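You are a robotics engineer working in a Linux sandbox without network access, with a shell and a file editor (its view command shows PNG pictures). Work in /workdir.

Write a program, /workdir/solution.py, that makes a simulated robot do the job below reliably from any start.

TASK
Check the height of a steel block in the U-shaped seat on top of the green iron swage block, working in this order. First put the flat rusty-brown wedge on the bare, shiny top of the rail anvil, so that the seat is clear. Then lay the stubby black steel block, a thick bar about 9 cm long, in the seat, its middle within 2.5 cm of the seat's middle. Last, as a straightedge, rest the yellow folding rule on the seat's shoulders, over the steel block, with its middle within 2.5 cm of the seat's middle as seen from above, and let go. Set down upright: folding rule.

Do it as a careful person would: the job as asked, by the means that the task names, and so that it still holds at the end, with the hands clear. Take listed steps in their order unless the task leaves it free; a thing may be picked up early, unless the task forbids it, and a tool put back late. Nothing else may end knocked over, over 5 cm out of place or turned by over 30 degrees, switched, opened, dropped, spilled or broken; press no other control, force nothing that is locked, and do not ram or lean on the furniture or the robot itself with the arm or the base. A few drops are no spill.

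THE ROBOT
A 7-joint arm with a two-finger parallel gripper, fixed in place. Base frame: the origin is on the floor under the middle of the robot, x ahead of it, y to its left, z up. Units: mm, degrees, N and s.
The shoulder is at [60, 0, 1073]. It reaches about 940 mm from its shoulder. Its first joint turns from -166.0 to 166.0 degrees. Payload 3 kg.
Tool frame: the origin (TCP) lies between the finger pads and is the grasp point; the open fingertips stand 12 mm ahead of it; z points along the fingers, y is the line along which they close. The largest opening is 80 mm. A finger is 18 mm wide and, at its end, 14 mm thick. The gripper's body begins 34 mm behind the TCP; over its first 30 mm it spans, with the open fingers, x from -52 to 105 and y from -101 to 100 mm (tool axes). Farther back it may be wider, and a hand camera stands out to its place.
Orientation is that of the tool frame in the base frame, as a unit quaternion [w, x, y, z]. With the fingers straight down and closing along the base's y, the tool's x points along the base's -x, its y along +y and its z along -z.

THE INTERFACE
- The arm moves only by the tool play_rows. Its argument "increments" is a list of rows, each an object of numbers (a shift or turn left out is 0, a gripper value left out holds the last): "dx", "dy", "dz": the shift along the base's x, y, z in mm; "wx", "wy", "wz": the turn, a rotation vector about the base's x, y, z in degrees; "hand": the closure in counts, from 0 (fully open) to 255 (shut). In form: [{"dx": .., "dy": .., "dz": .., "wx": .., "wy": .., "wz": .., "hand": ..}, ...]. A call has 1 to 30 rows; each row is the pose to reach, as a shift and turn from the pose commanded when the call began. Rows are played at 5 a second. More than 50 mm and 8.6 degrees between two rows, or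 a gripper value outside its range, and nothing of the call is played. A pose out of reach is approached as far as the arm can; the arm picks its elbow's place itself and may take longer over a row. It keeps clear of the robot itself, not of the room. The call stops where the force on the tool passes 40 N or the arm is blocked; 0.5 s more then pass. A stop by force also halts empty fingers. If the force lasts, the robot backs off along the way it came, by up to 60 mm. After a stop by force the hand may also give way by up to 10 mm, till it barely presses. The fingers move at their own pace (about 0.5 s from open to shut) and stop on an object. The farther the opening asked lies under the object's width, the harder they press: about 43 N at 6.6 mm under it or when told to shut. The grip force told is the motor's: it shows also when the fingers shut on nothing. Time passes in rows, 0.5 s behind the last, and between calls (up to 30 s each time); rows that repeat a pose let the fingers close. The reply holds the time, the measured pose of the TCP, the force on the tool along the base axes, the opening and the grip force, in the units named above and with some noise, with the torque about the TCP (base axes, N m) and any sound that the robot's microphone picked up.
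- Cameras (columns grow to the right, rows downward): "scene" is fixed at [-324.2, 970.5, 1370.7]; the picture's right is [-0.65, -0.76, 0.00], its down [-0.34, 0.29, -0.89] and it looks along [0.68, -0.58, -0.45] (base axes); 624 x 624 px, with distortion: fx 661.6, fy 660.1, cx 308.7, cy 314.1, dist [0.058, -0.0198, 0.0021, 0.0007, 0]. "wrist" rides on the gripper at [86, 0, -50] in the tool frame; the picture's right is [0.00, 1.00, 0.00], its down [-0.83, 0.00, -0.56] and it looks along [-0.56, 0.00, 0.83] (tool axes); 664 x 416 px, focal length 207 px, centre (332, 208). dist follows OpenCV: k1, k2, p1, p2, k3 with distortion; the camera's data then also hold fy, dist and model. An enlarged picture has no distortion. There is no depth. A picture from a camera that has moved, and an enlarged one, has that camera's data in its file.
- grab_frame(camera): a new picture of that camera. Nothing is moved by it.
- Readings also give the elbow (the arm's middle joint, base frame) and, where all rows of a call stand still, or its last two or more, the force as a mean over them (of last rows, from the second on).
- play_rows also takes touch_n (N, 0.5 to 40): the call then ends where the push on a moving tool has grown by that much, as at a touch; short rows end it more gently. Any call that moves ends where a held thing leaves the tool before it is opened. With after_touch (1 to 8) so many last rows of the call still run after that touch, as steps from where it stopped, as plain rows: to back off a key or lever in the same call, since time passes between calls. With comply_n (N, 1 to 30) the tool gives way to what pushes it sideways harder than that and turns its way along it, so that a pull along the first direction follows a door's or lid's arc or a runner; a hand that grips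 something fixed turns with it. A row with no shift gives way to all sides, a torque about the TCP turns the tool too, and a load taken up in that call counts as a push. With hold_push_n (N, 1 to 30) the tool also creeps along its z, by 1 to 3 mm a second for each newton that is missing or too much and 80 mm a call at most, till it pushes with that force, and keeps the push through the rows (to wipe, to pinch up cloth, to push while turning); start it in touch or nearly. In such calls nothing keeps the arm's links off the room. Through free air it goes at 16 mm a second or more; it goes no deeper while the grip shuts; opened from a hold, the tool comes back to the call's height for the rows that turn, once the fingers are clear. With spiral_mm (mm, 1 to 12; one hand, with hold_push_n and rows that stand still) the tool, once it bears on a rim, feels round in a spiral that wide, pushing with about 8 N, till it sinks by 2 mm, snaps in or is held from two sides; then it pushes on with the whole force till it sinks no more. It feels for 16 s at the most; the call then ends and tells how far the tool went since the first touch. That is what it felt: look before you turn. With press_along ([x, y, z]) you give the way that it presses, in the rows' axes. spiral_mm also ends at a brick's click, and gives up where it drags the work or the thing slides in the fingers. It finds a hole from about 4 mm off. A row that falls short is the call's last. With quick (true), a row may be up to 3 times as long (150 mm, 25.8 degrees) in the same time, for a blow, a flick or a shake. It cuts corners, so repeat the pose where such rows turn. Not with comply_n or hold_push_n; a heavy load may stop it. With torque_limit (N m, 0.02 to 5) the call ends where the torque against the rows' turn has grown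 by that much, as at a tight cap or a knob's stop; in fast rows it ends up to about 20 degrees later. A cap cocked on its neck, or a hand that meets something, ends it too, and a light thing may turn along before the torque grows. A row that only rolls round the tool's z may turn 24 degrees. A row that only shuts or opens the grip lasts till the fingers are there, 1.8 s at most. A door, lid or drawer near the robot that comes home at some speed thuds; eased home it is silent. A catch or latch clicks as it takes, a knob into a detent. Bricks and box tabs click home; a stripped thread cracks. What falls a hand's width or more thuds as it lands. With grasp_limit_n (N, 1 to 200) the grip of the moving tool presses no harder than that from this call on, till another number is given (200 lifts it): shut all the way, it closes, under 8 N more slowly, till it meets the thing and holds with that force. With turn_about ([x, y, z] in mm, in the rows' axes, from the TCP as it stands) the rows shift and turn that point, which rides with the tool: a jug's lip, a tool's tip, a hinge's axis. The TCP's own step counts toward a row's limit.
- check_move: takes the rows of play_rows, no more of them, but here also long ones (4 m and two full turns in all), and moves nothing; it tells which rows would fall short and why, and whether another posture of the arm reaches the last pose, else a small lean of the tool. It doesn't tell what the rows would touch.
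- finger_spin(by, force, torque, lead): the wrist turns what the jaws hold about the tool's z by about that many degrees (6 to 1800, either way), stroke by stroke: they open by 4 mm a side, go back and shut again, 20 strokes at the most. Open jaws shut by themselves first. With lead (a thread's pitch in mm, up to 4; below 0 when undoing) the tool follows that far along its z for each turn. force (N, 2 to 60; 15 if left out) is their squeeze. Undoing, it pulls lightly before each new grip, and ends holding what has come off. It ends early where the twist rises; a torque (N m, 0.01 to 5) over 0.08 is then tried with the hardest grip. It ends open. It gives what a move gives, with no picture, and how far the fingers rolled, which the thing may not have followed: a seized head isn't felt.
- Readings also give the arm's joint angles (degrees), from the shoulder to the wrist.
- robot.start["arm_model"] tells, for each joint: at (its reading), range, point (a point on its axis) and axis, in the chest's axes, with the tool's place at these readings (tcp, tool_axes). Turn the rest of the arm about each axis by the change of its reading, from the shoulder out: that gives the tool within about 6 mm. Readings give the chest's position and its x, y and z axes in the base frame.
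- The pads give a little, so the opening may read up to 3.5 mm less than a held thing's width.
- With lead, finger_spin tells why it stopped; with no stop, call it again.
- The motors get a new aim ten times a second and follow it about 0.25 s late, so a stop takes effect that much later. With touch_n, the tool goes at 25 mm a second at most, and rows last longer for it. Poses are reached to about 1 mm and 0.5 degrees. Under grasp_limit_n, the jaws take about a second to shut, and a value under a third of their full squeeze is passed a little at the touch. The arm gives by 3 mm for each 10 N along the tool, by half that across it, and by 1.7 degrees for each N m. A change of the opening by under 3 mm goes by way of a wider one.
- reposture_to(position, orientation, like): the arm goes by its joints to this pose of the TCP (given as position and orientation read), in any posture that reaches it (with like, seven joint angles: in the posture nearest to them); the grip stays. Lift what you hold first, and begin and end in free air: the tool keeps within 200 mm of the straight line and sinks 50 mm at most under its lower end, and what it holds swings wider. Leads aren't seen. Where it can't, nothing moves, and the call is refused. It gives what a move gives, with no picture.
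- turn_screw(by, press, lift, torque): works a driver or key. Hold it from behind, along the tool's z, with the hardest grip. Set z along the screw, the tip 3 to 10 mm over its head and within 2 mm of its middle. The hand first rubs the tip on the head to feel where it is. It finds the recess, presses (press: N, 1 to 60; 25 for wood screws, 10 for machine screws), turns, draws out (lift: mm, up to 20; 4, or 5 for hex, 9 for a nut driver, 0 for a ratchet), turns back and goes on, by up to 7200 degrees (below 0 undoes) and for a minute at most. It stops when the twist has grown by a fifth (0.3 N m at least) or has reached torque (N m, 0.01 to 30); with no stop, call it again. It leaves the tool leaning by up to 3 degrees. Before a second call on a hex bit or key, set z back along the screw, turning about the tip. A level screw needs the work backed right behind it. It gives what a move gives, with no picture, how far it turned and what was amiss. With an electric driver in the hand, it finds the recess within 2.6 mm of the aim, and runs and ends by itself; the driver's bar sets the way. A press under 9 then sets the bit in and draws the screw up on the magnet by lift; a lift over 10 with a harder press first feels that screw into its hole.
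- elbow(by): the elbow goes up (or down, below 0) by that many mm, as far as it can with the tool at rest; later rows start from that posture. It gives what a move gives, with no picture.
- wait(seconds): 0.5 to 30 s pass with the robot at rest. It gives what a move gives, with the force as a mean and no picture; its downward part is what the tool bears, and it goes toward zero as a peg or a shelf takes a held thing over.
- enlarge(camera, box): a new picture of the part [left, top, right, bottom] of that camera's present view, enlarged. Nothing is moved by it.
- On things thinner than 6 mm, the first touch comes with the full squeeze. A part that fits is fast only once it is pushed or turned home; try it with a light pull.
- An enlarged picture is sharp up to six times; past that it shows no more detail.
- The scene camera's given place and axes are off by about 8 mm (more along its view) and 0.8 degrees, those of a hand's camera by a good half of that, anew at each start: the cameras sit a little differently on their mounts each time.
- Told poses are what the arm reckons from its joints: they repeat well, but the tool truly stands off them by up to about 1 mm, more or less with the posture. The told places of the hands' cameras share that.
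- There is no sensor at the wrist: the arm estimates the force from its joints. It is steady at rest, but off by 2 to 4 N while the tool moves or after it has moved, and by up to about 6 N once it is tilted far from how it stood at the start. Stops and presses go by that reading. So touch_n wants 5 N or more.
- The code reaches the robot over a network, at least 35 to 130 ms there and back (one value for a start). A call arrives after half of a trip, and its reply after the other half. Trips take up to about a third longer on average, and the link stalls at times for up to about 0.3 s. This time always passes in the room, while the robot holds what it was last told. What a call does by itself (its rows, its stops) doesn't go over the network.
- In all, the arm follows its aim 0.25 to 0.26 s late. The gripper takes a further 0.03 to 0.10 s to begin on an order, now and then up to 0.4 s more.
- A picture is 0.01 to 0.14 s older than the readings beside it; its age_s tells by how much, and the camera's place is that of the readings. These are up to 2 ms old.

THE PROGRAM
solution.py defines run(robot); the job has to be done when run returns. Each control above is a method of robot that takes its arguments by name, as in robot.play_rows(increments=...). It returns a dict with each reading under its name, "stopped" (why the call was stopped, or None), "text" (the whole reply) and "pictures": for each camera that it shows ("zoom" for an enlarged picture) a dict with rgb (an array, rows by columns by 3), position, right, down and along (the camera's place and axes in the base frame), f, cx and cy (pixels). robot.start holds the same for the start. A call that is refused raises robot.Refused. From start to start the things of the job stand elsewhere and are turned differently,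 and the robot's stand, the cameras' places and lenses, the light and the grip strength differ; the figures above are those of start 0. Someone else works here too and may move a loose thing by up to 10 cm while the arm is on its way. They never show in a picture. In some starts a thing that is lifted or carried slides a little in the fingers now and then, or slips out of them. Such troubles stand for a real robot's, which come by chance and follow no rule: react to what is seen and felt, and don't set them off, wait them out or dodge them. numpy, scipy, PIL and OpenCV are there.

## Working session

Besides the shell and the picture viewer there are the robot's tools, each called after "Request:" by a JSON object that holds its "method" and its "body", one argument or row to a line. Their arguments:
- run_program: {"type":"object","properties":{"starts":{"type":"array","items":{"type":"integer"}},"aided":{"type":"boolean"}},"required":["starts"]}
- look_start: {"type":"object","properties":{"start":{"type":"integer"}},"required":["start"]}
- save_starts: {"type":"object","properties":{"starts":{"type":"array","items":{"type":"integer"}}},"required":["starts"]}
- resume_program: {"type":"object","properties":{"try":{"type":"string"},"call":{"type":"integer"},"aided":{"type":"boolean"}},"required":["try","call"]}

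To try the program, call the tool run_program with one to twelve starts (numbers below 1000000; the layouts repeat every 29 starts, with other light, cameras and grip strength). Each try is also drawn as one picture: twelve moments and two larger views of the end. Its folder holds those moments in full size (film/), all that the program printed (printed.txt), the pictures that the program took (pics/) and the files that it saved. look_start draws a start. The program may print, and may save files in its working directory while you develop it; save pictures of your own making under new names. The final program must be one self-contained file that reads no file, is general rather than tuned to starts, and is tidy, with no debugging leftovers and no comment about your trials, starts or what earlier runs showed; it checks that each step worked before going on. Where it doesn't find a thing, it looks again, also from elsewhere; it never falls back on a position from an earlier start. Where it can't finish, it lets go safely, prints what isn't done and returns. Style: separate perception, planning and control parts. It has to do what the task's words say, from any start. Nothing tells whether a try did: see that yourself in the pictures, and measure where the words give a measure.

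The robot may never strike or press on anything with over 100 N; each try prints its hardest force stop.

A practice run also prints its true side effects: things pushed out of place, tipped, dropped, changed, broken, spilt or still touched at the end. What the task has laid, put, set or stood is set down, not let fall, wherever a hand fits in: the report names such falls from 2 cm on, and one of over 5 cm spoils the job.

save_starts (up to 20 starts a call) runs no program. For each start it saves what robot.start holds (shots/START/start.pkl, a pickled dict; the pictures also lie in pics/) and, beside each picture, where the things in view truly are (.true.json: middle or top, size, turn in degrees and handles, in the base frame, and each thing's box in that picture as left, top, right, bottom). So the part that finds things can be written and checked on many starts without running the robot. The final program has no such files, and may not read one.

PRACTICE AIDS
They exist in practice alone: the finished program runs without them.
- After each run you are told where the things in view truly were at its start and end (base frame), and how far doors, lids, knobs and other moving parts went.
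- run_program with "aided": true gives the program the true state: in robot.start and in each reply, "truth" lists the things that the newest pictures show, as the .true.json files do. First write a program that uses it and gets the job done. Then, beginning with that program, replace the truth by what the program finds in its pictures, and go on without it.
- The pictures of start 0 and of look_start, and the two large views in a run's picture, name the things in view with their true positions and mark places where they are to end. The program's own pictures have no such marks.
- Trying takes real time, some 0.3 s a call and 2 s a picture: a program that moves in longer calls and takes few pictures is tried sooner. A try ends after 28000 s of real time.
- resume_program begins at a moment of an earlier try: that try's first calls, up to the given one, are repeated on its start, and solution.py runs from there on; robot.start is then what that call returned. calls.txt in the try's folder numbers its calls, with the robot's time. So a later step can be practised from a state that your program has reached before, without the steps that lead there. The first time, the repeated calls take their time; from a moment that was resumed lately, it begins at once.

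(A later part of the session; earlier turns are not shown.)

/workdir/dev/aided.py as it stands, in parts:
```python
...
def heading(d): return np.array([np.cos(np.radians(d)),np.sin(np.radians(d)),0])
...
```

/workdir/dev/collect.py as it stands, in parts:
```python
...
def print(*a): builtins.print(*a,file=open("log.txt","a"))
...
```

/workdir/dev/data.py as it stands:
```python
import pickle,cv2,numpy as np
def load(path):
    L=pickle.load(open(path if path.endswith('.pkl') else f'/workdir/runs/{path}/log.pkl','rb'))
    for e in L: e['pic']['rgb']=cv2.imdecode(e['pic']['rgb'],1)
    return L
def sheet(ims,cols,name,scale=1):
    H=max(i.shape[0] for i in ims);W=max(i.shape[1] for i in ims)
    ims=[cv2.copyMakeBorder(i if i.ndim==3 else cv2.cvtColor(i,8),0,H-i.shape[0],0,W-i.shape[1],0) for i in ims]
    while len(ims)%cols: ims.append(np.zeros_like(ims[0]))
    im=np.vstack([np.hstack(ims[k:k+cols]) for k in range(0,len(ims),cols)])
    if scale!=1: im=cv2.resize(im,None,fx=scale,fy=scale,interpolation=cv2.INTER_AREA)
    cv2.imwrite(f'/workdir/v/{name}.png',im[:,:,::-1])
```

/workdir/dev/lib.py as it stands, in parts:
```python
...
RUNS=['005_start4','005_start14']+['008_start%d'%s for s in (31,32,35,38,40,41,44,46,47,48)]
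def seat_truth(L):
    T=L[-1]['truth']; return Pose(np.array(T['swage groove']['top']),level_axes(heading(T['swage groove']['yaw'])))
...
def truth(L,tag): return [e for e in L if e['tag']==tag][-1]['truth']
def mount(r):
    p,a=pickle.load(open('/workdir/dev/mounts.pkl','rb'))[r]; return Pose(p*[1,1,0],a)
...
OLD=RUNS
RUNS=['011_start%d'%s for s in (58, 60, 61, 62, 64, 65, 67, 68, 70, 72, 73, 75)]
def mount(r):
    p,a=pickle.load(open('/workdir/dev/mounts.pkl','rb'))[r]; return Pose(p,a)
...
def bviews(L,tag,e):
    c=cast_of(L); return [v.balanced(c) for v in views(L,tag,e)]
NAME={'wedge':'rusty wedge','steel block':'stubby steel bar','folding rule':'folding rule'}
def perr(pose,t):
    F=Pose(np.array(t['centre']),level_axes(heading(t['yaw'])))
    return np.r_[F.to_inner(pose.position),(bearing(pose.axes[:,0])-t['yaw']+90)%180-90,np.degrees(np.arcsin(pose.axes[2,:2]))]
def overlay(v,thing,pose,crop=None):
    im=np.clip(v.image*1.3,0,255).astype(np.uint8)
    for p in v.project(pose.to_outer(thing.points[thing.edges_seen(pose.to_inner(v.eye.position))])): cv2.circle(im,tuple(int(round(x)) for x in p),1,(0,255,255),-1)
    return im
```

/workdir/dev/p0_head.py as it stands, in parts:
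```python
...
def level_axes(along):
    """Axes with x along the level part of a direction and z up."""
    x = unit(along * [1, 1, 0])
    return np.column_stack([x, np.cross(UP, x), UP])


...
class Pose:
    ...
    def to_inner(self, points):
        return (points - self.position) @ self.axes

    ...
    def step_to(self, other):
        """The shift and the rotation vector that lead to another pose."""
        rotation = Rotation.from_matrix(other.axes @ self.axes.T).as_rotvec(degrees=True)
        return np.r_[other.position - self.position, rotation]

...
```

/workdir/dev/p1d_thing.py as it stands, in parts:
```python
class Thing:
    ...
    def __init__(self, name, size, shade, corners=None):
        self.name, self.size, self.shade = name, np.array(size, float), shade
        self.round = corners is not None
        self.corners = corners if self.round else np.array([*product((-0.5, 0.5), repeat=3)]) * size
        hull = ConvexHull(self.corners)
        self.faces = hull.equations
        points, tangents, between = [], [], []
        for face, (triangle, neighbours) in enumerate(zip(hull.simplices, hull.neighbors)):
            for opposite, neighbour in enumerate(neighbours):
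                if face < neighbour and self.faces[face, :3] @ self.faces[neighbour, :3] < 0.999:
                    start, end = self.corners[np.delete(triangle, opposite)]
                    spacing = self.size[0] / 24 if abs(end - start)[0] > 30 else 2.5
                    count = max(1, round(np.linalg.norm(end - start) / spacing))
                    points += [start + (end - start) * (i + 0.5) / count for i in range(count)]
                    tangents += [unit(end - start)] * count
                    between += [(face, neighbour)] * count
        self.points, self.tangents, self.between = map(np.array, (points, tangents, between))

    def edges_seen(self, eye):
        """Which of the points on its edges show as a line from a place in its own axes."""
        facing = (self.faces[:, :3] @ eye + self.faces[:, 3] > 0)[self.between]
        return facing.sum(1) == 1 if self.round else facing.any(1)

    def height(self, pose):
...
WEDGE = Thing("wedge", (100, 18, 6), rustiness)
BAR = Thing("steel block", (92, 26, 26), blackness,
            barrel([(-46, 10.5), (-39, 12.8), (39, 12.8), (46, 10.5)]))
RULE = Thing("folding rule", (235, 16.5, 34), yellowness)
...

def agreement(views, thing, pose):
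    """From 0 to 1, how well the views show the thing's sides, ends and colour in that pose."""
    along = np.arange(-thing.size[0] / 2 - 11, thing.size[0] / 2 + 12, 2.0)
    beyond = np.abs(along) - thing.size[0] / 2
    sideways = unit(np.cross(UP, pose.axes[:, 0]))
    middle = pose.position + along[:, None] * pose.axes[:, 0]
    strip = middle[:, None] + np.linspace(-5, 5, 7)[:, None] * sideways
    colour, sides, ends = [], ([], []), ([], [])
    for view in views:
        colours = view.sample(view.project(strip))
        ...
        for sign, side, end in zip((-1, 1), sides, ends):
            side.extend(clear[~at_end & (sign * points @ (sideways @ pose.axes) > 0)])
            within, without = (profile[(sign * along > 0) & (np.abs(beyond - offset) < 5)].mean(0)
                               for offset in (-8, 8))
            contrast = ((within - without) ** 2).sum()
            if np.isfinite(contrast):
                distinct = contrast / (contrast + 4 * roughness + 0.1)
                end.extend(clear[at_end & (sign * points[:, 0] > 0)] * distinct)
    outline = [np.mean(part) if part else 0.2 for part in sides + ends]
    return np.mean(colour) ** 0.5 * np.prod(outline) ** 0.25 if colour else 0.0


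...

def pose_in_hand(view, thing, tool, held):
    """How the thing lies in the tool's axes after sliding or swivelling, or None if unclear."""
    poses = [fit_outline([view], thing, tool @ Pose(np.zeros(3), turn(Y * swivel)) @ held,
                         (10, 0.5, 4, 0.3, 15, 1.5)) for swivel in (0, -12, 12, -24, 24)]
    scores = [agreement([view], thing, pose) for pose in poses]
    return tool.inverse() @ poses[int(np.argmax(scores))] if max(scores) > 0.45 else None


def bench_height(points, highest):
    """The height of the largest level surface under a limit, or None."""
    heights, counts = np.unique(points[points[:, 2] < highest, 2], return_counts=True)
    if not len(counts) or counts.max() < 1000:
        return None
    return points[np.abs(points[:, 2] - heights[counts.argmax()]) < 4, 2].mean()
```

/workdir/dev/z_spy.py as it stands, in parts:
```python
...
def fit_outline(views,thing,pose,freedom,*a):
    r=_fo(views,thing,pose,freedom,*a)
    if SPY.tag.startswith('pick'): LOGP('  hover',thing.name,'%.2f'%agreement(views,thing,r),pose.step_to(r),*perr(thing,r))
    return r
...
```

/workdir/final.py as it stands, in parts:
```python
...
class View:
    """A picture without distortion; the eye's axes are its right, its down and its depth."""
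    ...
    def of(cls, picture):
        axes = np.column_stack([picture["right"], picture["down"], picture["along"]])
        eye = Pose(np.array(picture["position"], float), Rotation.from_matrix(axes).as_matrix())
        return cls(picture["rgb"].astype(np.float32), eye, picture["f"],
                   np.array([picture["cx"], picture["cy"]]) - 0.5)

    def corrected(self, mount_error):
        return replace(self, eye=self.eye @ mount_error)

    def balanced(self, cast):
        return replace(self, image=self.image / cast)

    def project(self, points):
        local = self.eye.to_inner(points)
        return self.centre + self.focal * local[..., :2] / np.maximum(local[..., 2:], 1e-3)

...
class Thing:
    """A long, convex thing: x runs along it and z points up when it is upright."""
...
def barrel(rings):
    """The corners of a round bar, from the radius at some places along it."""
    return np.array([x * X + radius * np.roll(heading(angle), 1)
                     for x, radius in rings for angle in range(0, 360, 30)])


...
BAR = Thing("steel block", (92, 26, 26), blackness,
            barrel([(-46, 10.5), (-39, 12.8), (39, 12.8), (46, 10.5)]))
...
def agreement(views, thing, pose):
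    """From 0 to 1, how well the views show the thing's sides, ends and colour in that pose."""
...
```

View /workdir/v/a.png

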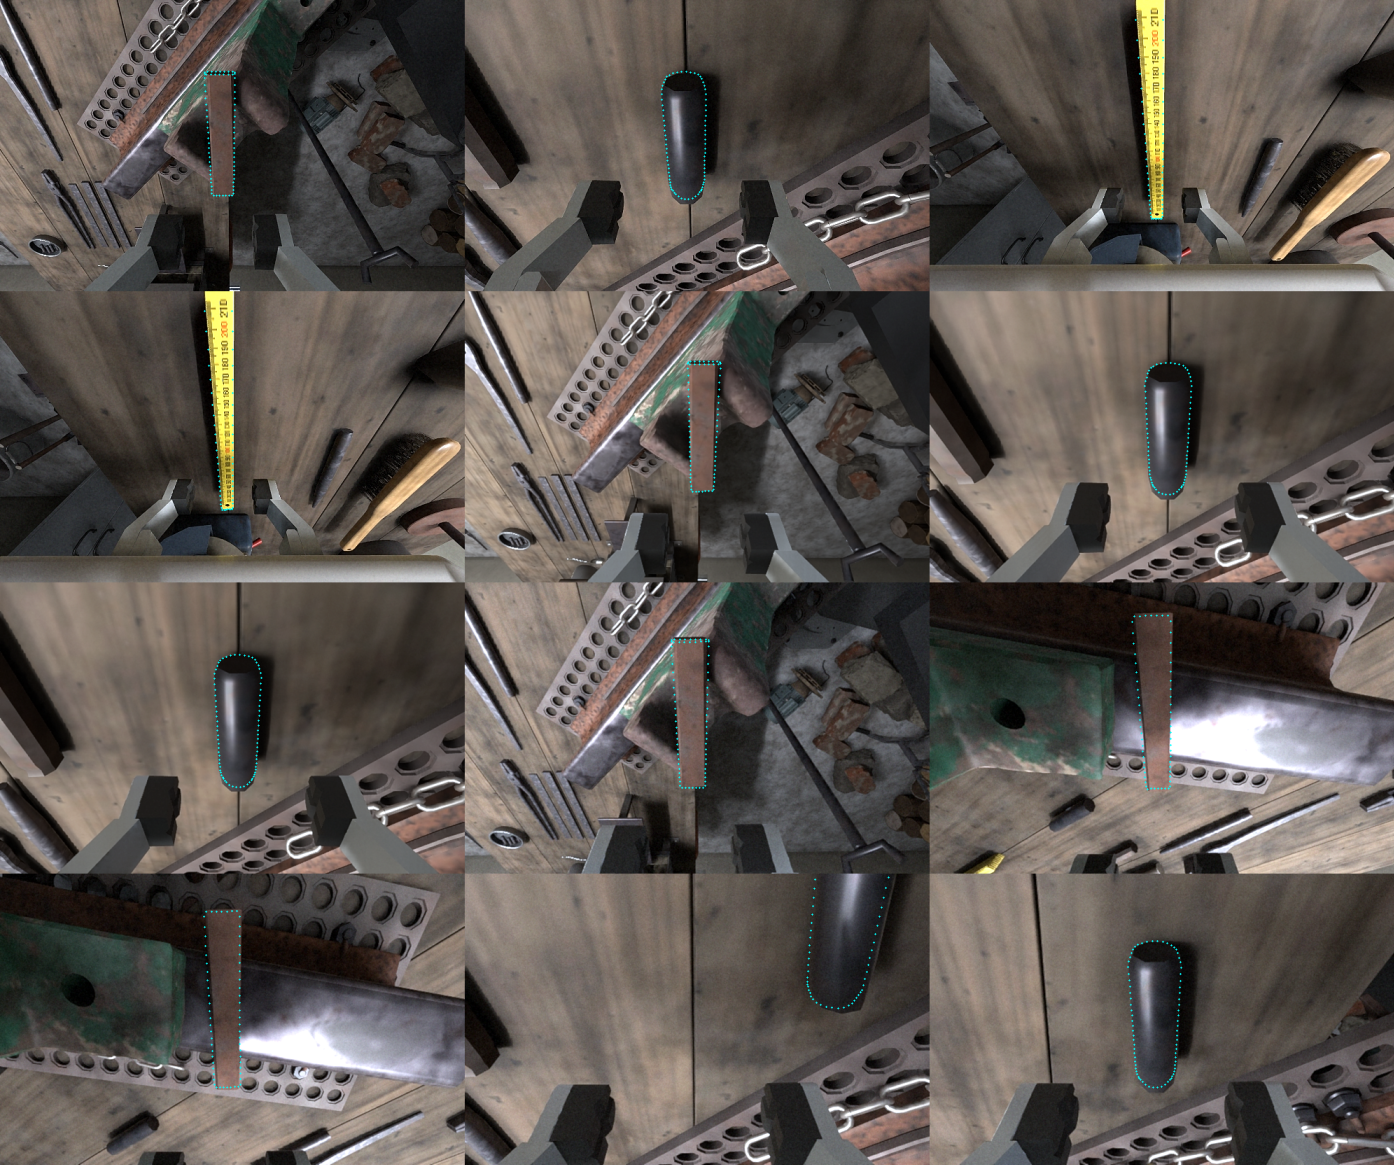

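```bash
cd /workdir; sed -n 146,152p dev/aided.py | cut -c1-220; sed -n 108,112p dev/collect.py | cut -c1-220
cat > /tmp/a.py <<'E'
exec(open('/workdir/dev/lib.py').read())
ims=[]
for r in ['012_start4','012_start32']:
    L=load(r)
    E=[e for e in L if e['tag'].endswith('steel block') and e['tag'][:4] in('pick','set:')]+[e for e in L if e['tag']=='inspect:steel block'][-4:]
    for e in E:
        th=BAR
        v=View.of(e['pic']).corrected(Pose(*e['err'])).balanced(e['cast'])
        t=e['truth'][NAME[th.name]]
        P=Pose(np.array(t['centre']),level_axes(heading(t['yaw'])))
        c=v.project(P.position); s=v.focal*62/v.eye.to_inner(P.position)[2]; k=160/s
        M=np.array([[k,0,160-k*c[0]],[0,k,160-k*c[1]]])
        w=View(cv2.warpAffine((v.image/255)**0.6*200,M,(320,320),flags=cv2.INTER_CUBIC),v.eye,v.focal*k,v.centre*k+M[:,2])
        ims.append(overlay(w,th,P))
print(len(ims),ims[0].shape)
sheet(ims[:16],4,'a',1)
E
python3 /tmp/a.py
```

```text
            if np.linalg.norm(c2-c)>3: print('MOVED'); continue
            a.go(pose[0],pose[1],step=10,tag='at',touch_n=8)
            a.grip(255)
            look(name)
            a.go(a.p+UP*40,step=8,tag='lift'); look(name)
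            if a.o['grip_width']>5: return g,pose[0][2]-c[2]
            a.grip(0)
            if np.linalg.norm(c2-c)>3: print('MOVED'); continue
            a.go(pose,step=6,tag='at',touch_n=7)
            if after: after(pose)
            a.grip(255); look(name,'grip'); h=a.pose.position[2]-c[2]
            a.go(a.pose.shifted(UP*60),step=8,tag='lift'); look(name,'lift')
15 (320, 320, 3)
```

View /workdir/v/a.png

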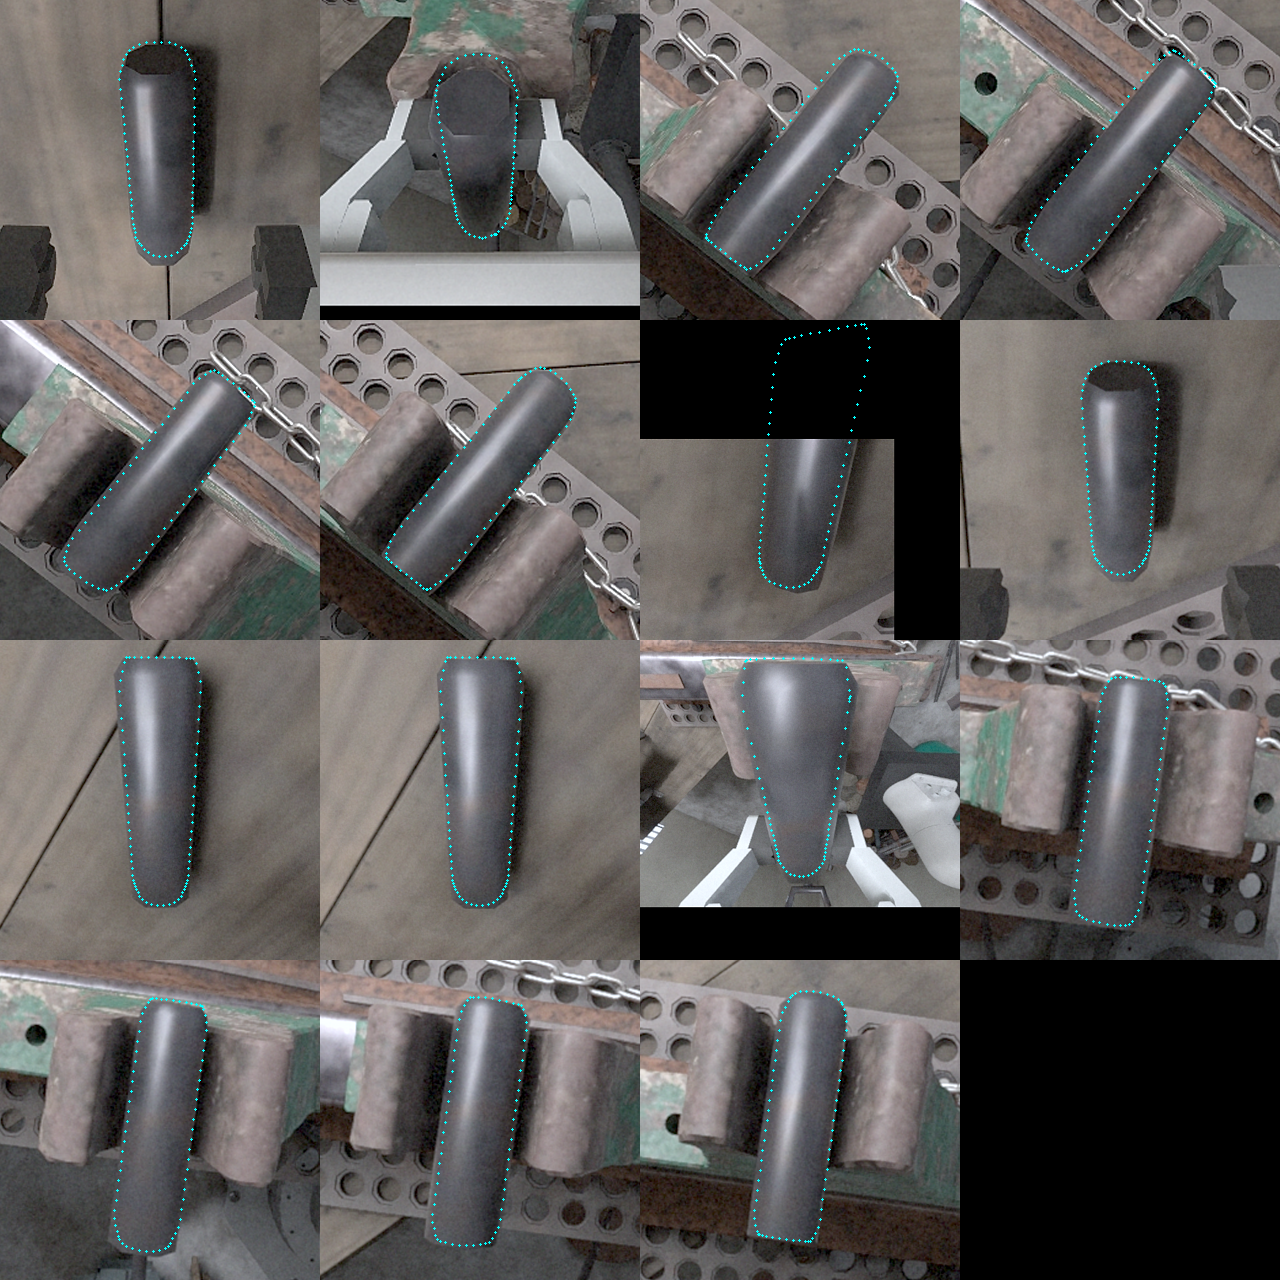

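```bash
cd /workdir; for r in 008_start46 008_start32 008_start31 008_start44 008_start48 005_start4; do echo == $r; ls runs/$r | tr '\n' ' '; echo; grep -h -i "grip\|left\|thud" runs/$r/log.txt runs/$r/printed.txt 2>/dev/null | cut -c1-170 | head -9; done; cat dev/test_find.py
```

```text
== 008_start46
calls.txt film film.png log.pkl log.txt pics printed.txt solution.py 
grip 30.2 [311.1, 444.8, 1025.4] None F [0.0, 0.9, 1.4] M [-0.25, -0.16, 0.22] w 21.4 0.1 q [ 59  -3   2 130   0  53 105] cl [44.] []
grip 33.1 [311.2, 444.5, 1021.7] None F [-0.5, 0.4, 3.4] M [-0.36, -0.11, 0.06] w 16.0 41.7 q [ 58  -3   2 130   0  54 106] cl [41.] []
lift 35.3 [310.6, 444.7, 1068.9] stopped in row 8: the held thing left the tool; the commanded pose is now the measured one F [-1.2, 0.6, 0.6] M [-0.19, -0.09, -0.11] w 0
grip 37.0 [310.6, 444.7, 1068.8] None F [-0.7, 1.2, 0.5] M [-0.21, -0.26, -0.12] w 80.0 0.1 q [ 58  -6   3 126   0  60 105] cl [88.] []
grip 85.7 [609.5, 424.3, 719.7] None F [0.9, -0.2, 0.5] M [0.15, -0.09, -0.03] w 24.3 42.2 q [ 26  57  14  86 -19  39  92] cl [74.] []
grip 103.0 [350.5, 446.2, 998.7] None F [-0.3, 0.7, -0.2] M [0.15, -0.07, -0.11] w 40.3 0.1 q [ 57   2   0 127   0  51  55] cl [19.] []
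grip 134.0 [792.5, 226.7, 727.2] None F [0.4, 0.6, -0.1] M [-0.13, -0.12, 0.12] w 16.8 42.5 q [18 70  0 58  0 52 62] cl [205.] []
up 138.7 [774.4, 220.7, 930.5] stopped in row 7: the held thing left the tool; the commanded pose is now the measured one F [-0.2, -0.4, 2.8] M [0.07, -0.25, -0.2] w 0.0 
grip 140.3 [773.7, 220.5, 926.6] None F [-1.0, 0.4, -0.1] M [-0.01, -0.24, -0.09] w 79.8 0.0 q [18 45 -1 73  1 62 62] cl [283.] []
== 008_start32
calls.txt film film.png log.pkl log.txt pics printed.txt solution.py 
grip 31.1 [410.0, -346.1, 1026.0] None F [0.7, 0.8, 0.6] M [-0.26, 0.13, -0.03] w 21.8 0.0 q [-44  -6  -1 133   0  53 -90] cl [45.] []
grip 34.2 [409.9, -346.5, 1023.3] None F [0.5, 0.8, 0.0] M [-0.3, 0.18, 0.06] w 16.6 20.9 q [-44  -6  -1 133   0  53 -90] cl [42.] []
grip 52.4 [628.7, -341.5, 857.4] None F [-0.8, 0.6, -0.1] M [-0.15, -0.07, -0.02] w 31.7 0.0 q [ -57   40   30  100  -25   47 -198] cl [46.] []
grip 111.8 [359.8, -554.9, 722.4] None F [-0.7, 0.9, 0.1] M [-0.14, -0.13, -0.04] w 24.6 21.4 q [-114   74   56   97  -57   51  102] cl [61.] []
grip 131.0 [410.7, -387.1, 1001.9] None F [-0.3, 0.5, 0.6] M [-0.22, -0.06, -0.07] w 39.4 0.1 q [-57   7   6 119   9  67  33] cl [27.] []
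grip 163.0 [225.9, -792.0, 731.0] None F [-0.2, -0.1, 0.0] M [-0.13, -0.08, 0.04] w 17.0 21.5 q [-76  74  -3  53   0  42  59] cl [125.] []
grip 182.3 [358.6, -349.3, 1038.7] None F [0.5, 0.3, 0.0] M [0.02, 0.05, 0.08] w 40.0 0.0 q [-48 -15  -4 142   8  48 -59] cl [57.] []
== 008_start31
calls.txt film film.png log.pkl log.txt pics printed.txt solution.py 
grip 30.3 [381.9, 373.3, 1025.5] None F [0.6, 0.3, -1.7] M [0.01, 0.08, 0.14] w 22.4 0.1 q [ 46  -6   3 133   0  53  94] cl [44.] []
grip 33.5 [382.4, 374.3, 1021.8] None F [-0.1, -0.8, 2.1] M [0.0, 0.03, 0.16] w 16.1 35.3 q [ 46  -6   3 133   1  53  94] cl [41.] []
lift 36.2 [382.4, 374.1, 1080.7] stopped in row 10: the held thing left the tool; the commanded pose is now the measured one F [0.4, 0.1, -0.2] M [0.0, -0.14, 0.16] w 0.0
grip 38.1 [382.4, 374.1, 1080.6] None F [0.4, 0.1, 0.0] M [0.01, -0.13, 0.14] w 79.6 0.1 q [ 46 -10   3 128   1  62  94] cl [99.] []
grip 88.4 [637.7, 380.0, 722.3] None F [-1.7, -1.0, -0.6] M [-0.03, -0.19, 0.04] w 24.4 35.0 q [18 58 15 84  3 44 70] cl [62.] []
grip 104.9 [422.3, 375.3, 1010.9] None F [-1.0, -1.2, 0.7] M [0.12, -0.14, 0.02] w 39.5 0.1 q [ 37   6   6 119  10  67  36] cl [35.] []
grip 135.4 [845.4, 173.6, 730.4] None F [0.5, -0.8, 0.4] M [-0.01, -0.14, -0.11] w 16.9 34.9 q [14 76 -1 49 -5 48 62] cl [144.] []
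grip 153.7 [383.0, 349.5, 1042.2] None F [-0.5, -0.2, -1.6] M [-0.03, -0.1, -0.17] w 39.8 0.1 q [ 44 -13   2 139   8  48 -52] cl [60.] []
== 008_start44
calls.txt film film.png log.pkl log.txt pics printed.txt solution.py 
grip 29.3 [381.8, 444.3, 1025.7] None F [-1.1, 0.9, 0.4] M [0.07, -0.26, -0.07] w 21.8 0.1 q [ 33   3  21 122  -2  55 100] cl [45.] []
grip 32.4 [381.7, 445.5, 1021.7] None F [-0.8, 0.4, 0.4] M [-0.11, -0.17, -0.07] w 16.2 29.2 q [ 33   4  21 122  -1  54 100] cl [41.] []
grip 54.5 [375.6, 665.1, 857.8] None F [-0.7, 0.8, -0.4] M [-0.02, -0.27, -0.06] w 32.0 0.1 q [  52   49   17   78  -16   55 -199] cl [47.] []
grip 102.9 [637.9, 451.2, 722.0] None F [-0.7, 1.6, 1.0] M [-0.28, -0.22, -0.1] w 24.4 28.1 q [  8  74  42  70 -42  54  97] cl [63.] []
up 109.1 [618.6, 437.3, 1138.4] stopped in row 14: the held thing left the tool; the commanded pose is now the measured one F [-2.3, 0.7, -0.4] M [-0.04, -0.27, -0.14] w 
grip 110.8 [618.9, 436.8, 1137.3] None F [-2.2, 0.9, -0.2] M [-0.05, -0.22, -0.11] w 80.0 0.1 q [  2  43  57  64 -26  89  95] cl [218.] []
grip 151.2 [827.4, 261.1, 730.8] None F [-0.1, 0.7, -0.5] M [-0.04, -0.13, -0.03] w 16.8 28.7 q [20 75 -1 51 -4 44 68] cl [163.] []
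lift 153.5 [828.7, 261.5, 781.4] stopped in row 8: the held thing left the tool; the commanded pose is now the measured one F [-0.7, 0.3, 0.8] M [0.03, -0.19, -0.08] w 0.
grip 155.2 [828.1, 261.3, 780.5] None F [-0.7, 0.5, 0.4] M [-0.01, -0.25, -0.01] w 80.0 0.1 q [20 68 -1 57 -4 45 67] cl [173.] []
== 008_start48
calls.txt film film.png log.pkl log.txt pics printed.txt solution.py 
grip 30.1 [382.1, 445.2, 1027.3] None F [0.2, -1.2, 0.0] M [0.2, -0.05, -0.01] w 22.0 0.2 q [ 34   3  20 122  -2  55 100] cl [46.] []
grip 33.5 [382.4, 445.3, 1022.3] None F [0.5, -1.9, 5.3] M [0.02, -0.07, 0.0] w 16.2 30.7 q [ 34   4  20 122  -2  55 100] cl [41.] []
grip 55.6 [376.7, 665.5, 857.8] None F [0.3, 0.0, 0.8] M [0.03, 0.06, -0.09] w 32.0 0.0 q [  52   49   17   78  -16   55 -199] cl [47.] []
grip 104.7 [637.6, 451.0, 721.9] None F [1.7, -0.8, 0.3] M [0.13, 0.08, -0.11] w 24.5 30.7 q [  9  73  41  70 -41  53  98] cl [63.] []
up 110.0 [625.2, 440.8, 1004.6] stopped in row 10: the held thing left the tool; the commanded pose is now the measured one F [0.1, -2.0, 2.7] M [0.28, -0.03, -0.2] w 0.0
grip 111.7 [625.5, 441.1, 1003.3] None F [0.7, -1.1, 0.1] M [0.03, 0.15, -0.03] w 79.9 0.0 q [ -1  48  55  77 -31  73  98] cl [146.] []
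grip 153.6 [827.7, 261.3, 731.2] None F [1.5, 0.1, 1.9] M [0.11, 0.27, -0.08] w 16.9 31.3 q [20 75 -1 51 -4 44 68] cl [162.] []
grip 172.7 [384.0, 394.7, 1039.0] None F [1.7, 0.0, 0.4] M [0.11, 0.18, -0.08] w 40.0 0.1 q [ 48  -7   1 134   9  47 -48] cl [57.] []
== 005_start4
calls.txt film film.png log.pkl log.txt pics printed.txt solution.py 
grip 30.9 [311.3, 445.3, 1025.7] None F [-1.6, 1.6, 0.3] M [-0.1, 0.04, 0.1] w 22.2 0.1 q [ 59  -3   2 130   0  54 106] cl [45.] []
grip 34.0 [311.4, 445.5, 1022.0] None F [-1.2, -0.7, 3.5] M [0.11, 0.04, -0.06] w 16.3 26.3 q [ 59  -3   2 130   0  54 105] cl [41.] []
up 38.8 [310.7, 445.2, 1150.2] stopped in row 5: the held thing left the tool; the commanded pose is now the measured one F [-2.7, -0.3, -0.9] M [0.08, -0.06, -0.05] w 0.
repost[  70.   31.   -0.   64.    0.   86. -202.] 46.8 [306.3, 665.0, 1149.9] None F [-2.2, 1.6, 1.2] M [-0.14, -0.12, -0.06] w 0.0 20.8 q [  66   31    5   63   -3   86 
grip 56.2 [305.9, 665.0, 857.3] None F [-1.2, 1.0, 0.4] M [-0.04, -0.08, -0.03] w 32.0 0.0 q [  67   43    4   88   -4   49 -200] cl [46.] []
grip 104.0 [566.2, 451.3, 720.2] None F [0.1, 1.5, 0.7] M [0.08, -0.06, 0.02] w 24.3 26.1 q [ 17  59  28  90 -38  42 108] cl [54.] []
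grip 121.6 [351.6, 446.1, 999.5] None F [-2.1, -0.3, 1.5] M [0.09, -0.23, 0.01] w 39.4 0.1 q [ 55   2   2 127   0  50  55] cl [19.] []
grip 152.1 [791.9, 226.7, 727.5] None F [-2.2, -0.3, 0.2] M [0.2, -0.29, 0.01] w 16.8 26.4 q [18 70 -1 58  1 53 62] cl [204.] []
grip 169.8 [310.8, 445.1, 1038.5] None F [-1.3, 1.7, 1.3] M [-0.05, -0.15, 0.1] w 39.8 0.0 q [ 57  -4   4 129   0  55 -32] cl [58.] []
exec(open('/workdir/dev/lib.py').read())
R={}
def test(L,e,tag,thing,target,radius,levels,extra=[],key=None):
    V=bviews(L,tag,e)
    if not V: return
    T=truth(L,tag)[NAME[thing.name]]
    if target is None: target=np.array(T['centre'])+4
    p,a=locate(V,thing,extra+likely_poses(V,thing,target,radius,levels)); E=perr(p,T)
    good=np.linalg.norm(E[:2])<10 and abs(E[2])<20 and abs(E[3])<10
    R.setdefault(key or (tag,thing.name),[]).append((r[-2:],good,a,E,S.to_inner(p.position)))
ALL=[705,845,880,985,1015]
for r in (RUNS if sys.argv[1]=='n' else OLD):
    L=load(r); S=seat_truth(L); e=mount(r); T=L[-1]['truth']; seat=S.position; bar=np.array(T['stubby steel bar']['centre'])
    side=S.axes[:,1]*np.sign(S.axes[:,1]@(bar-seat))
    if r in RUNS:
        test(L,e,'wedge',WEDGE,seat,85,ALL[3:])
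        test(L,e,'bar',BAR,None,100,[705])
        test(L,e,'rule',RULE,None,100,[705])
        test(L,e,'wide',BAR,(seat+side*220)*[1,1,0]+UP*705,300,[705])
        test(L,e,'wide2',BAR,(seat-side*220)*[1,1,0]+UP*705,300,[705])
        test(L,e,'rule+',BAR,np.array(T['folding rule']['centre']),250,[705])
        test(L,e,'anvil',BAR,S.to_outer([220,0,-140]),120,ALL[:2])
        test(L,e,'anvil',WEDGE,S.to_outer([220,0,-140]),120,ALL[:3])
        test(L,e,'wide',WEDGE,(seat+side*220)*[1,1,0]+UP*705,300,[705,845])
        test(L,e,'wide2',WEDGE,(seat-side*220)*[1,1,0]+UP*705,300,[705,845])
    else:
        test(L,e,'seat:zoom',WEDGE,seat,85,ALL[3:])
        test(L,e,'wedge_done:zoom',WEDGE,S.to_outer([220,0,-140]),100,[845])
        test(L,e,'bar_done:zoom',BAR,seat,85,[985],[S@Pose(np.array([0,y,12.]),level_axes(Y)) for y in (-12,12)])
        test(L,e,'rule_done:zoom',RULE,seat,100,[1015])
        test(L,e,'rule_done:zoom',BAR,seat,85,[985],[S@Pose(np.array([0,y,12.]),level_axes(Y)) for y in (-12,12)])
        test(L,e,'folding rule:slipped:zoom',RULE,None,100,[705])
        test(L,e,'stubby steel bar:slipped:zoom',BAR,None,100,[705])
for k,v in R.items():
    g=[x for x in v if x[1]]; print(k,'true',sorted(int(x[2]*100) for x in g),'maxerr',np.abs([x[3] for x in g]).max(0) if g else '','FALSE',sorted([(int(x[2]*100),x[0]) for x in v if not x[1]])[-3:],[x[4].round() for x in sorted(v,key=lambda x:x[2]) if not x[1]][-1:])
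```

```bash
cd /workdir; cat > /tmp/a.py <<'E'
exec(open('/workdir/dev/lib.py').read())
def groups(L):
    G=[];last=None
    for e in L:
        if last is None or e['tag']!=last['tag'] or e['n']-last['n']>3: G.append([])
        G[-1].append(e); last=e
    return G
def vw(e): return View.of(e['pic']).corrected(Pose(*e['err'])).balanced(e['cast'])
D=[]
for r in ['012_start4','012_start46','012_start32']:
    for g in groups(load(r)):
        if g[0]['tag'] in('inspect:steel block','pick:steel block'):
            t=g[-1]['truth']['stubby steel bar']; V=[vw(e) for e in (g[::2] if len(g)==8 else g)]
            D.append((g[0]['tag'][:4],V,t))
for r in RUNS[:6]:
    L=load(r); D.append(('bar',bviews(L,'bar',mount(r)),truth(L,'bar')['stubby steel bar']))
for rings in ([(-46, 10.5), (-39, 12.8), (39, 12.8), (46, 10.5)],[(-46, 12), (-42, 13), (42, 13), (46, 12)],[(-46,12.7),(46,12.7)],[(-46.5, 11), (-43, 12.8), (43, 12.8), (46.5, 11)]):
    B=Thing("steel block", (92, 26, 26), blackness,barrel(rings)); print(rings)
    R={}
    for k,V,t in D:
        P=Pose(np.array(t['centre']),level_axes(heading(t['yaw'])))
        p=fit_outline(V,B,P,(15,15,10 if len(V)>1 else 0.2,.1,.1,10))
        R.setdefault(k,[]).append(np.r_[agreement(V,B,p)*100,perr(p,t)[:3]])
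    for k,v in R.items():
        v=np.array(v); print(' ',k,'score',v[:,0].round().astype(int),'along',v[:,1],'z',v[:,3].mean().round(1))
E
python3 /tmp/a.py
```

```text
[(-46, 10.5), (-39, 12.8), (39, 12.8), (46, 10.5)]
  insp score [76 62 73 74 71 76 42 60 60 62] along [0.8 1.7 0.5 0.7 1.  0.8 0.8 0.5 1.1 0.7] z 3.3
  pick score [53 38 40 40 51 44 45] along [7.1 5.5 3.8 3.7 6.2 0.3 0.7] z 0.0
  bar score [74 70 78 73 71 70] along [-0.2  0.1 -1.   0.2  0.4  1. ] z 3.6
[(-46, 12), (-42, 13), (42, 13), (46, 12)]
  insp score [71 57 68 67 66 73 46 62 62 62] along [0.7 2.1 0.5 0.7 0.9 0.7 0.5 0.8 1.2 0.9] z 2.0
  pick score [60 55 58 24 57 46 43] along [4.2 3.3 2.3 1.9 3.3 0.4 0.9] z 0.0
  bar score [67 63 72 66 63 61] along [-0.2 -0.1 -1.   0.1  0.4  1. ] z 2.1
[(-46, 12.7), (46, 12.7)]
  insp score [67 56 63 61 63 68 44 57 58 60] along [0.6 2.1 0.4 0.6 0.9 0.7 0.3 0.7 1.  0.8] z 1.4
  pick score [51 53 53 23 51 46 48] along [2.9 2.3 1.7 1.4 2.1 0.3 0.7] z 0.0
  bar score [61 58 66 61 60 56] along [-0.3 -0.2 -1.   0.1  0.3  0.9] z 1.6
[(-46.5, 11), (-43, 12.8), (43, 12.8), (46.5, 11)]
  insp score [73 56 69 65 66 74 43 60 58 60] along [0.7 2.7 0.5 0.7 1.  0.7 0.7 0.8 1.4 0.9] z 2.1
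  pick score [58 50 53 29 51 40 38] along [4.7 4.3 3.3 2.6 3.6 0.7 1.2] z 0.0
  bar score [67 63 72 63 63 62] along [-0.2  0.  -1.   0.3  0.4  1.1] z 2.0
```

```bash
cd /workdir; python3 - <<'E'
import re
p='dev/p1d_thing.py'; s=open(p).read()
s=s.replace('''def agreement(views, thing, pose):
    """From 0 to 1, how well the views show the thing's sides, ends and colour in that pose."""''','''def agreement(views, thing, pose, unseen=0.2):
    """From 0 to 1, how well the views show the thing's sides, ends and colour in that pose."""''')
s=s.replace("np.mean(part) if part else 0.2 for","np.mean(part) if part else unseen for")
a=s.index("def pose_in_hand"); b=s.index("def bench_height")
s=s[:a]+'''def confirm(views, thing, pose):
    """A known pose, set right sideways, if the views still show the thing in it, else None."""
    seen = fit_outline(views, thing, pose, (0.1, 10, 0.1, 0.1, 0.1, 5), (3, 2, 1, 0.7))
    there = agreement(views, thing, seen, unseen=0.6) > 0.2
    return seen if there and np.abs(pose.step_to(seen)).max() < 6 else None


'''+s[b:]
open(p,'w').write(s)
E
cat >> dev/lib.py <<'E'
def groups(L):
    G=[];last=None
    for e in L:
        if last is None or e['tag']!=last['tag'] or e['n']-last['n']>3: G.append([])
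        G[-1].append(e); last=e
    return G
def vw(e): return View.of(e['pic']).corrected(Pose(*e['err'])).balanced(e['cast'])
TH={t.name:t for t in (WEDGE,BAR,RULE)}
def tpose(t): return Pose(np.array(t['centre']),level_axes(heading(t['yaw'])))
E
cat > /tmp/a.py <<'E'
exec(open('/workdir/dev/lib.py').read())
def sc(V,th,P):
    seen = fit_outline(V, th, P, (0.1, 10, 0.1, 0.1, 0.1, 5), (3, 2, 1, 0.7))
    return int(100*agreement(V,th,seen,0.6))*(1 if np.abs(P.step_to(seen)).max()<6 else -1)
for r in ['012_start4','012_start46','012_start32']:
    for e in load(r):
        if e['tag'][:4]=='pick':
            th=TH[e['tag'][5:]]; P=tpose(e['truth'][NAME[th.name]])
            print(th.name,[sc([vw(e)],th,P@Pose(np.array([x,y,0.]),np.eye(3))) for x,y in [(0,0),(2,0),(-2,0),(6,0),(-6,0),(15,0),(-15,0),(40,0),(-40,0),(0,12),(0,-12),(0,30)]])
for r in OLD:
    L=load(r); S=seat_truth(L); e=mount(r)
    o=[]
    for tag in ('bar_done:zoom','rule_done:zoom'):
        V=bviews(L,tag,e); t=truth(L,tag)['stubby steel bar'] if V else None
        o.append(sc(V,BAR,tpose(t)) if V and np.linalg.norm(t['centre']-S.position)<40 else None)
    V=bviews(L,'seat:zoom',e); o.append([sc(V,BAR,S@Pose(np.array([0,y,12.]),level_axes(Y))) for y in (-12,12)])
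    V=bviews(L,'wedge_done:zoom',e); t=truth(L,'wedge_done:zoom')['rusty wedge']
    if V: o.append((sc(V,WEDGE,tpose(t)) if abs(t['centre'][2]-849)<5 else None, sc(V,WEDGE,S@Pose(np.array([220,0,-137.]),np.eye(3)))))
    print(r,o)
E
python3 /tmp/a.py
```

```text
wedge [62, 45, 50, 38, 25, 14, 25, 7, 27, 14, 5, 3]
steel block [39, 36, 31, 49, 9, 48, 21, 16, 13, 17, 9, 0]
folding rule [42, 32, 46, 27, 24, 20, 17, 33, 14, 27, 20, 0]
folding rule [51, 31, 57, 30, 29, 35, 14, 35, 17, 18, 22, 0]
wedge [65, 41, 53, 34, 27, 8, 20, 11, 19, 4, 4, 2]
steel block [37, 34, 31, 39, 8, 35, 18, 11, 18, 7, 4, 0]
steel block [37, 38, 34, 38, 12, 34, 18, 11, 20, 7, 3, 0]
wedge [48, 40, 53, 33, 26, 16, 31, 8, 28, 9, 8, 1]
wedge [32, 39, 34, 30, 35, 34, 19, 48, 6, 1, 3, 1]
wedge [44, 42, 54, 44, 30, 44, 7, 44, 5, 11, 10, 3]
steel block [22, 31, 28, 48, 27, 31, 32, 16, 0, 19, 13, 1]
steel block [41, 42, 32, 50, 17, 42, 18, 25, 17, 16, 8, 0]
steel block [46, 26, 44, 33, 41, 19, 35, 11, 40, 20, 9, 0]
steel block [41, 23, 43, 34, 40, 20, 34, 12, 38, 17, 8, 0]
folding rule [68, 60, 38, 35, 31, 38, 50, 18, 41, 21, 17, 0]
005_start4 [42, 20, [10, 13], (None, 0)]
005_start14 [60, 20, [4, 7], (60, 62)]
008_start31 [58, 20, [0, 1], (None, 0)]
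008_start32 [55, 32, [13, 11], (61, 59)]
008_start35 [43, 21, [5, 6], (32, 50)]
008_start38 [55, 28, [13, 14], (64, 62)]
008_start40 [56, 27, [9, 10], (66, 55)]
008_start41 [60, 27, [12, 14], (64, 49)]
008_start44 [None, None, [11, 12], (64, 36)]
008_start46 [55, 55, [3, 5], (None, 0)]
008_start47 [48, 16, [4, 5], (61, 56)]
008_start48 [None, None, [8, 8], (53, 63)]
```

```bash
cd /workdir; cat > /tmp/a.py <<'E'
exec(open('/workdir/dev/lib.py').read())
def es(self, eye):
    facing = (self.faces[:, :3] @ eye + self.faces[:, 3] > 0)[self.between]
    if not self.round: return facing.any(1)
    rim=(np.abs(self.faces[:,0])>0.99)[self.between]
    return (facing.sum(1) == 1) | (facing&rim).any(1)
Thing.edges_seen=es
D=[]
for r in ['012_start4','012_start46','012_start32']:
    for g in groups(load(r)):
        if g[0]['tag'] in('inspect:steel block','pick:steel block'):
            t=g[-1]['truth']['stubby steel bar']; V=[vw(e) for e in (g[::2] if len(g)==8 else g)]
            D.append((g[0]['tag'][:4],V,t))
for r in RUNS[:6]:
    L=load(r); D.append(('bar',bviews(L,'bar',mount(r)),truth(L,'bar')['stubby steel bar']))
for rings in ([(-46, 10.5), (-39, 12.8), (39, 12.8), (46, 10.5)],[(-46, 11.5), (-41, 12.8), (41, 12.8), (46, 11.5)],[(-46, 12), (-42, 13), (42, 13), (46, 12)],[(-46,12.3),(46,12.3)]):
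    B=Thing("steel block", (92, 26, 26), blackness,barrel(rings)); print(rings)
    R={}
    for k,V,t in D:
        P=Pose(np.array(t['centre']),level_axes(heading(t['yaw'])))
        p=fit_outline(V,B,P,(15,15,10 if len(V)>1 else 0.2,.1,.1,10))
        R.setdefault(k,[]).append(np.r_[agreement(V,B,p)*100,perr(p,t)[:3]])
    for k,v in R.items():
        v=np.array(v); print(' ',k,'score',v[:,0].round().astype(int),'along',v[:,1],'z',v[:,3].mean().round(1))
E
python3 /tmp/a.py
```

```text
[(-46, 10.5), (-39, 12.8), (39, 12.8), (46, 10.5)]
  insp score [73 64 70 72 69 75 43 60 61 62] along [0.7 1.7 0.4 0.6 0.9 0.8 0.6 0.5 1.  0.6] z 3.2
  pick score [48 38 40 40 43 46 45] along [4.5 0.5 0.1 3.7 0.2 0.1 0.4] z 0.0
  bar score [71 69 76 73 69 67] along [-0.2  0.1 -1.   0.3  0.4  1. ] z 3.5
[(-46, 11.5), (-41, 12.8), (41, 12.8), (46, 11.5)]
  insp score [71 62 68 68 66 74 45 61 61 61] along [0.7 2.  0.5 0.6 0.9 0.8 0.6 0.7 1.2 0.6] z 2.5
  pick score [42 39 43 30 38 50 49] along [1.9 0.6 0.3 2.7 0.4 0.1 0.6] z 0.0
  bar score [68 65 73 67 64 63] along [-0.2  0.1 -1.   0.2  0.4  1. ] z 2.6
[(-46, 12), (-42, 13), (42, 13), (46, 12)]
  insp score [69 60 65 65 64 71 46 61 62 62] along [0.7 2.1 0.5 0.6 0.9 0.7 0.5 0.7 1.2 0.7] z 2.0
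  pick score [55 50 51 24 53 48 46] along [3.  2.1 1.6 1.9 2.3 0.2 0.6] z 0.0
  bar score [65 62 69 65 61 59] along [-0.2  0.1 -1.   0.2  0.4  0.9] z 2.0
[(-46, 12.3), (46, 12.3)]
  insp score [65 55 61 60 59 66 41 54 55 57] along [0.7 2.1 0.4 0.6 0.9 0.7 0.4 0.7 1.  0.5] z 1.0
  pick score [47 43 43 27 45 51 51] along [2.9 2.2 1.6 1.9 2.1 0.1 0.5] z 0.0
  bar score [59 58 65 59 58 55] along [-0.2  0.  -1.   0.1  0.3  1. ] z 1.0
```

```bash
cd /workdir; python3 - <<'E'
p='dev/p1d_thing.py'; s=open(p).read()
s=s.replace('''        return facing.sum(1) == 1 if self.round else facing.any(1)
''','''        return (facing.sum(1) == 1) | (facing & self.flat[self.between]).any(1)
''')
s=s.replace('''        self.faces = hull.equations
''','''        self.faces = hull.equations
        self.flat = np.abs(self.faces[:, 0]) >= (0.99 if self.round else 0)
''')
s=s.replace("barrel([(-46, 10.5), (-39, 12.8), (39, 12.8), (46, 10.5)])","barrel([(-46, 11.3), (-40, 12.8), (40, 12.8), (46, 11.3)])")
s=s.replace("seen = fit_outline(views, thing, pose, (0.1, 10, 0.1, 0.1, 0.1, 5), (3, 2, 1, 0.7))","seen = fit_outline(views, thing, pose, (0.1, 10, 0.1, 0.1, 0.1, 5), (3, 2, 1, 0.7))")
open(p,'w').write(s)
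E
ls shots shots/0 shots/0/pics 2>/dev/null | tr '\n' ' '; cat > /tmp/a.py <<'E'
exec(open('/workdir/dev/lib.py').read())
import json
for s in range(20):
    f=glob.glob(f'/workdir/shots/{s}/pics/*scene*.true.json')
    if not f: continue
    T=json.load(open(f[0])); T=T['things'] if isinstance(T,dict) else T
    T={t['name']:t for t in T}
    if 'swage groove' not in T: print(s,'no groove',list(T)); continue
    S=Pose(np.array(T['swage groove']['top']),level_axes(heading(T['swage groove']['yaw'])))
    print(s,S.position,T['swage groove']['yaw'],'robot in block',S.to_inner(np.array([60,0,1073.]))[:2].round(),*[(k[:6],S.to_inner(np.array(T[k]['centre']))[:2].round(),(T[k]['yaw']-T['swage groove']['yaw'])%180) for k in ('rusty wedge','stubby steel bar','folding rule') if k in T])
E
python3 /tmp/a.py
```

```text
shots: 0 1 10 11 12 13 14 15 16 17 18 19 2 3 4 5 6 7 8 9  shots/0: pics start.pkl  shots/0/pics: 000_scene.json 000_scene.png 000_scene.true.json 000_wrist.json 000_wrist.png 000_wrist.true.json 0 [241. 515. 985.] 92.0 robot in block [-508.  199.] ('rusty ', array([1., 1.]), 43.0) ('stubby', array([  19., -237.]), 43.0) ('foldin', array([-235., -472.]), 43.0)
1 [241. 515. 985.] 92.0 robot in block [-508.  199.] ('rusty ', array([1., 1.]), 43.0) ('stubby', array([  19., -237.]), 43.0) ('foldin', array([-235., -472.]), 43.0)
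2 [382. 374. 985.] 92.0 robot in block [-363.  335.] ('rusty ', array([0., 0.]), 43.0) ('stubby', array([  18., -237.]), 43.0) ('foldin', array([-235., -473.]), 43.0)
3 [ 409. -347.  985.] 2.0 robot in block [-337.  359.] ('rusty ', array([1., 1.]), 43.0) ('stubby', array([  19., -237.]), 43.0) ('foldin', array([-235., -472.]), 43.0)
4 [311. 445. 985.] 92.0 robot in block [-436.  266.] ('rusty ', array([0., 0.]), 43.0) ('stubby', array([  18., -237.]), 43.0) ('foldin', array([-236., -473.]), 43.0)
5 [347. 480. 985.] 92.0 robot in block [-470.  304.] ('rusty ', array([0., 1.]), 43.0) ('stubby', array([  18., -237.]), 43.0) ('foldin', array([-235., -472.]), 43.0)
6 [241. 515. 985.] 92.0 robot in block [-508.  199.] ('rusty ', array([1., 1.]), 43.0) ('stubby', array([  19., -237.]), 43.0) ('foldin', array([-235., -472.]), 43.0)
7 [347. 480. 985.] 92.0 robot in block [-470.  304.] ('rusty ', array([0., 1.]), 43.0) ('stubby', array([  18., -237.]), 43.0) ('foldin', array([-235., -472.]), 43.0)
8 [382. 374. 985.] 92.0 robot in block [-363.  335.] ('rusty ', array([0., 0.]), 43.0) ('stubby', array([  18., -237.]), 43.0) ('foldin', array([-235., -473.]), 43.0)
9 [ 480. -205.  985.] 2.0 robot in block [-413.  220.] ('rusty ', array([0., 0.]), 43.0) ('stubby', array([  18., -237.]), 43.0) ('foldin', array([-236., -473.]), 43.0)
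10 [ 480. -205.  985.] 2.0 robot in block [-413.  220.] ('rusty ', array([0., 0.]), 43.0) ('stubby', array([  18., -237.]), 43.0) ('foldin', array([-235., -473.]), 43.0)
11 [485.  94. 985.] 47.0 robot in block [-359.  247.] ('rusty ', array([1., 1.]), 43.0) ('stubby', array([  18., -236.]), 43.0) ('foldin', array([-235., -472.]), 43.0)
12 [485.  44. 985.] 47.0 robot in block [-322.  281.] ('rusty ', array([1., 1.]), 43.0) ('stubby', array([  18., -236.]), 43.0) ('foldin', array([-235., -472.]), 43.0)
13 [311. 445. 985.] 92.0 robot in block [-436.  266.] ('rusty ', array([0., 0.]), 43.0) ('stubby', array([  18., -237.]), 43.0) ('foldin', array([-236., -473.]), 43.0)
14 [584. 195. 985.] 47.0 robot in block [-500.  250.] ('rusty ', array([ 1., -1.]), 43.0) ('stubby', array([  18., -238.]), 43.0) ('foldin', array([-235., -474.]), 43.0)
15 [382. 445. 985.] 92.0 robot in block [-433.  337.] ('rusty ', array([0., 0.]), 43.0) ('stubby', array([  18., -237.]), 43.0) ('foldin', array([-236., -473.]), 43.0)
16 [485.  44. 985.] 47.0 robot in block [-322.  281.] ('rusty ', array([1., 1.]), 43.0) ('stubby', array([  18., -236.]), 43.0) ('foldin', array([-235., -472.]), 43.0)
17 [311. 445. 985.] 92.0 robot in block [-436.  266.] ('rusty ', array([0., 0.]), 43.0) ('stubby', array([  18., -237.]), 43.0) ('foldin', array([-236., -473.]), 43.0)
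18 [382. 445. 985.] 92.0 robot in block [-433.  337.] ('rusty ', array([0., 0.]), 43.0) ('stubby', array([  18., -237.]), 43.0) ('foldin', array([-236., -473.]), 43.0)
19 [382. 445. 985.] 92.0 robot in block [-433.  337.] ('rusty ', array([0., 0.]), 43.0) ('stubby', array([  18., -237.]), 43.0) ('foldin', array([-236., -473.]), 43.0)
```

```bash
cd /workdir; cat > /tmp/a.py <<'E'
exec(open('/workdir/dev/lib.py').read())
L=load('012_start32'); S=seat_truth(L); err=Pose(*L[-1]['err']); cast=L[-1]['cast']
E=[e for e in L if e['tag']=='workplace']
V=[View.of(e['pic']).corrected(err) for e in E[-8:][1::2]]
ims=[]
for v in V:
    im=np.clip((v.image/255)**0.6*255,0,255).astype(np.uint8); ims.append(im)
sheet(ims,2,'a',1)
pickle.dump([(v.eye.position,v.eye.axes,v.focal,v.centre) for v in V]+[(S.position,S.axes)],open('/tmp/v.pkl','wb'))
E
python3 /tmp/a.py
```

```text
(no output)
```

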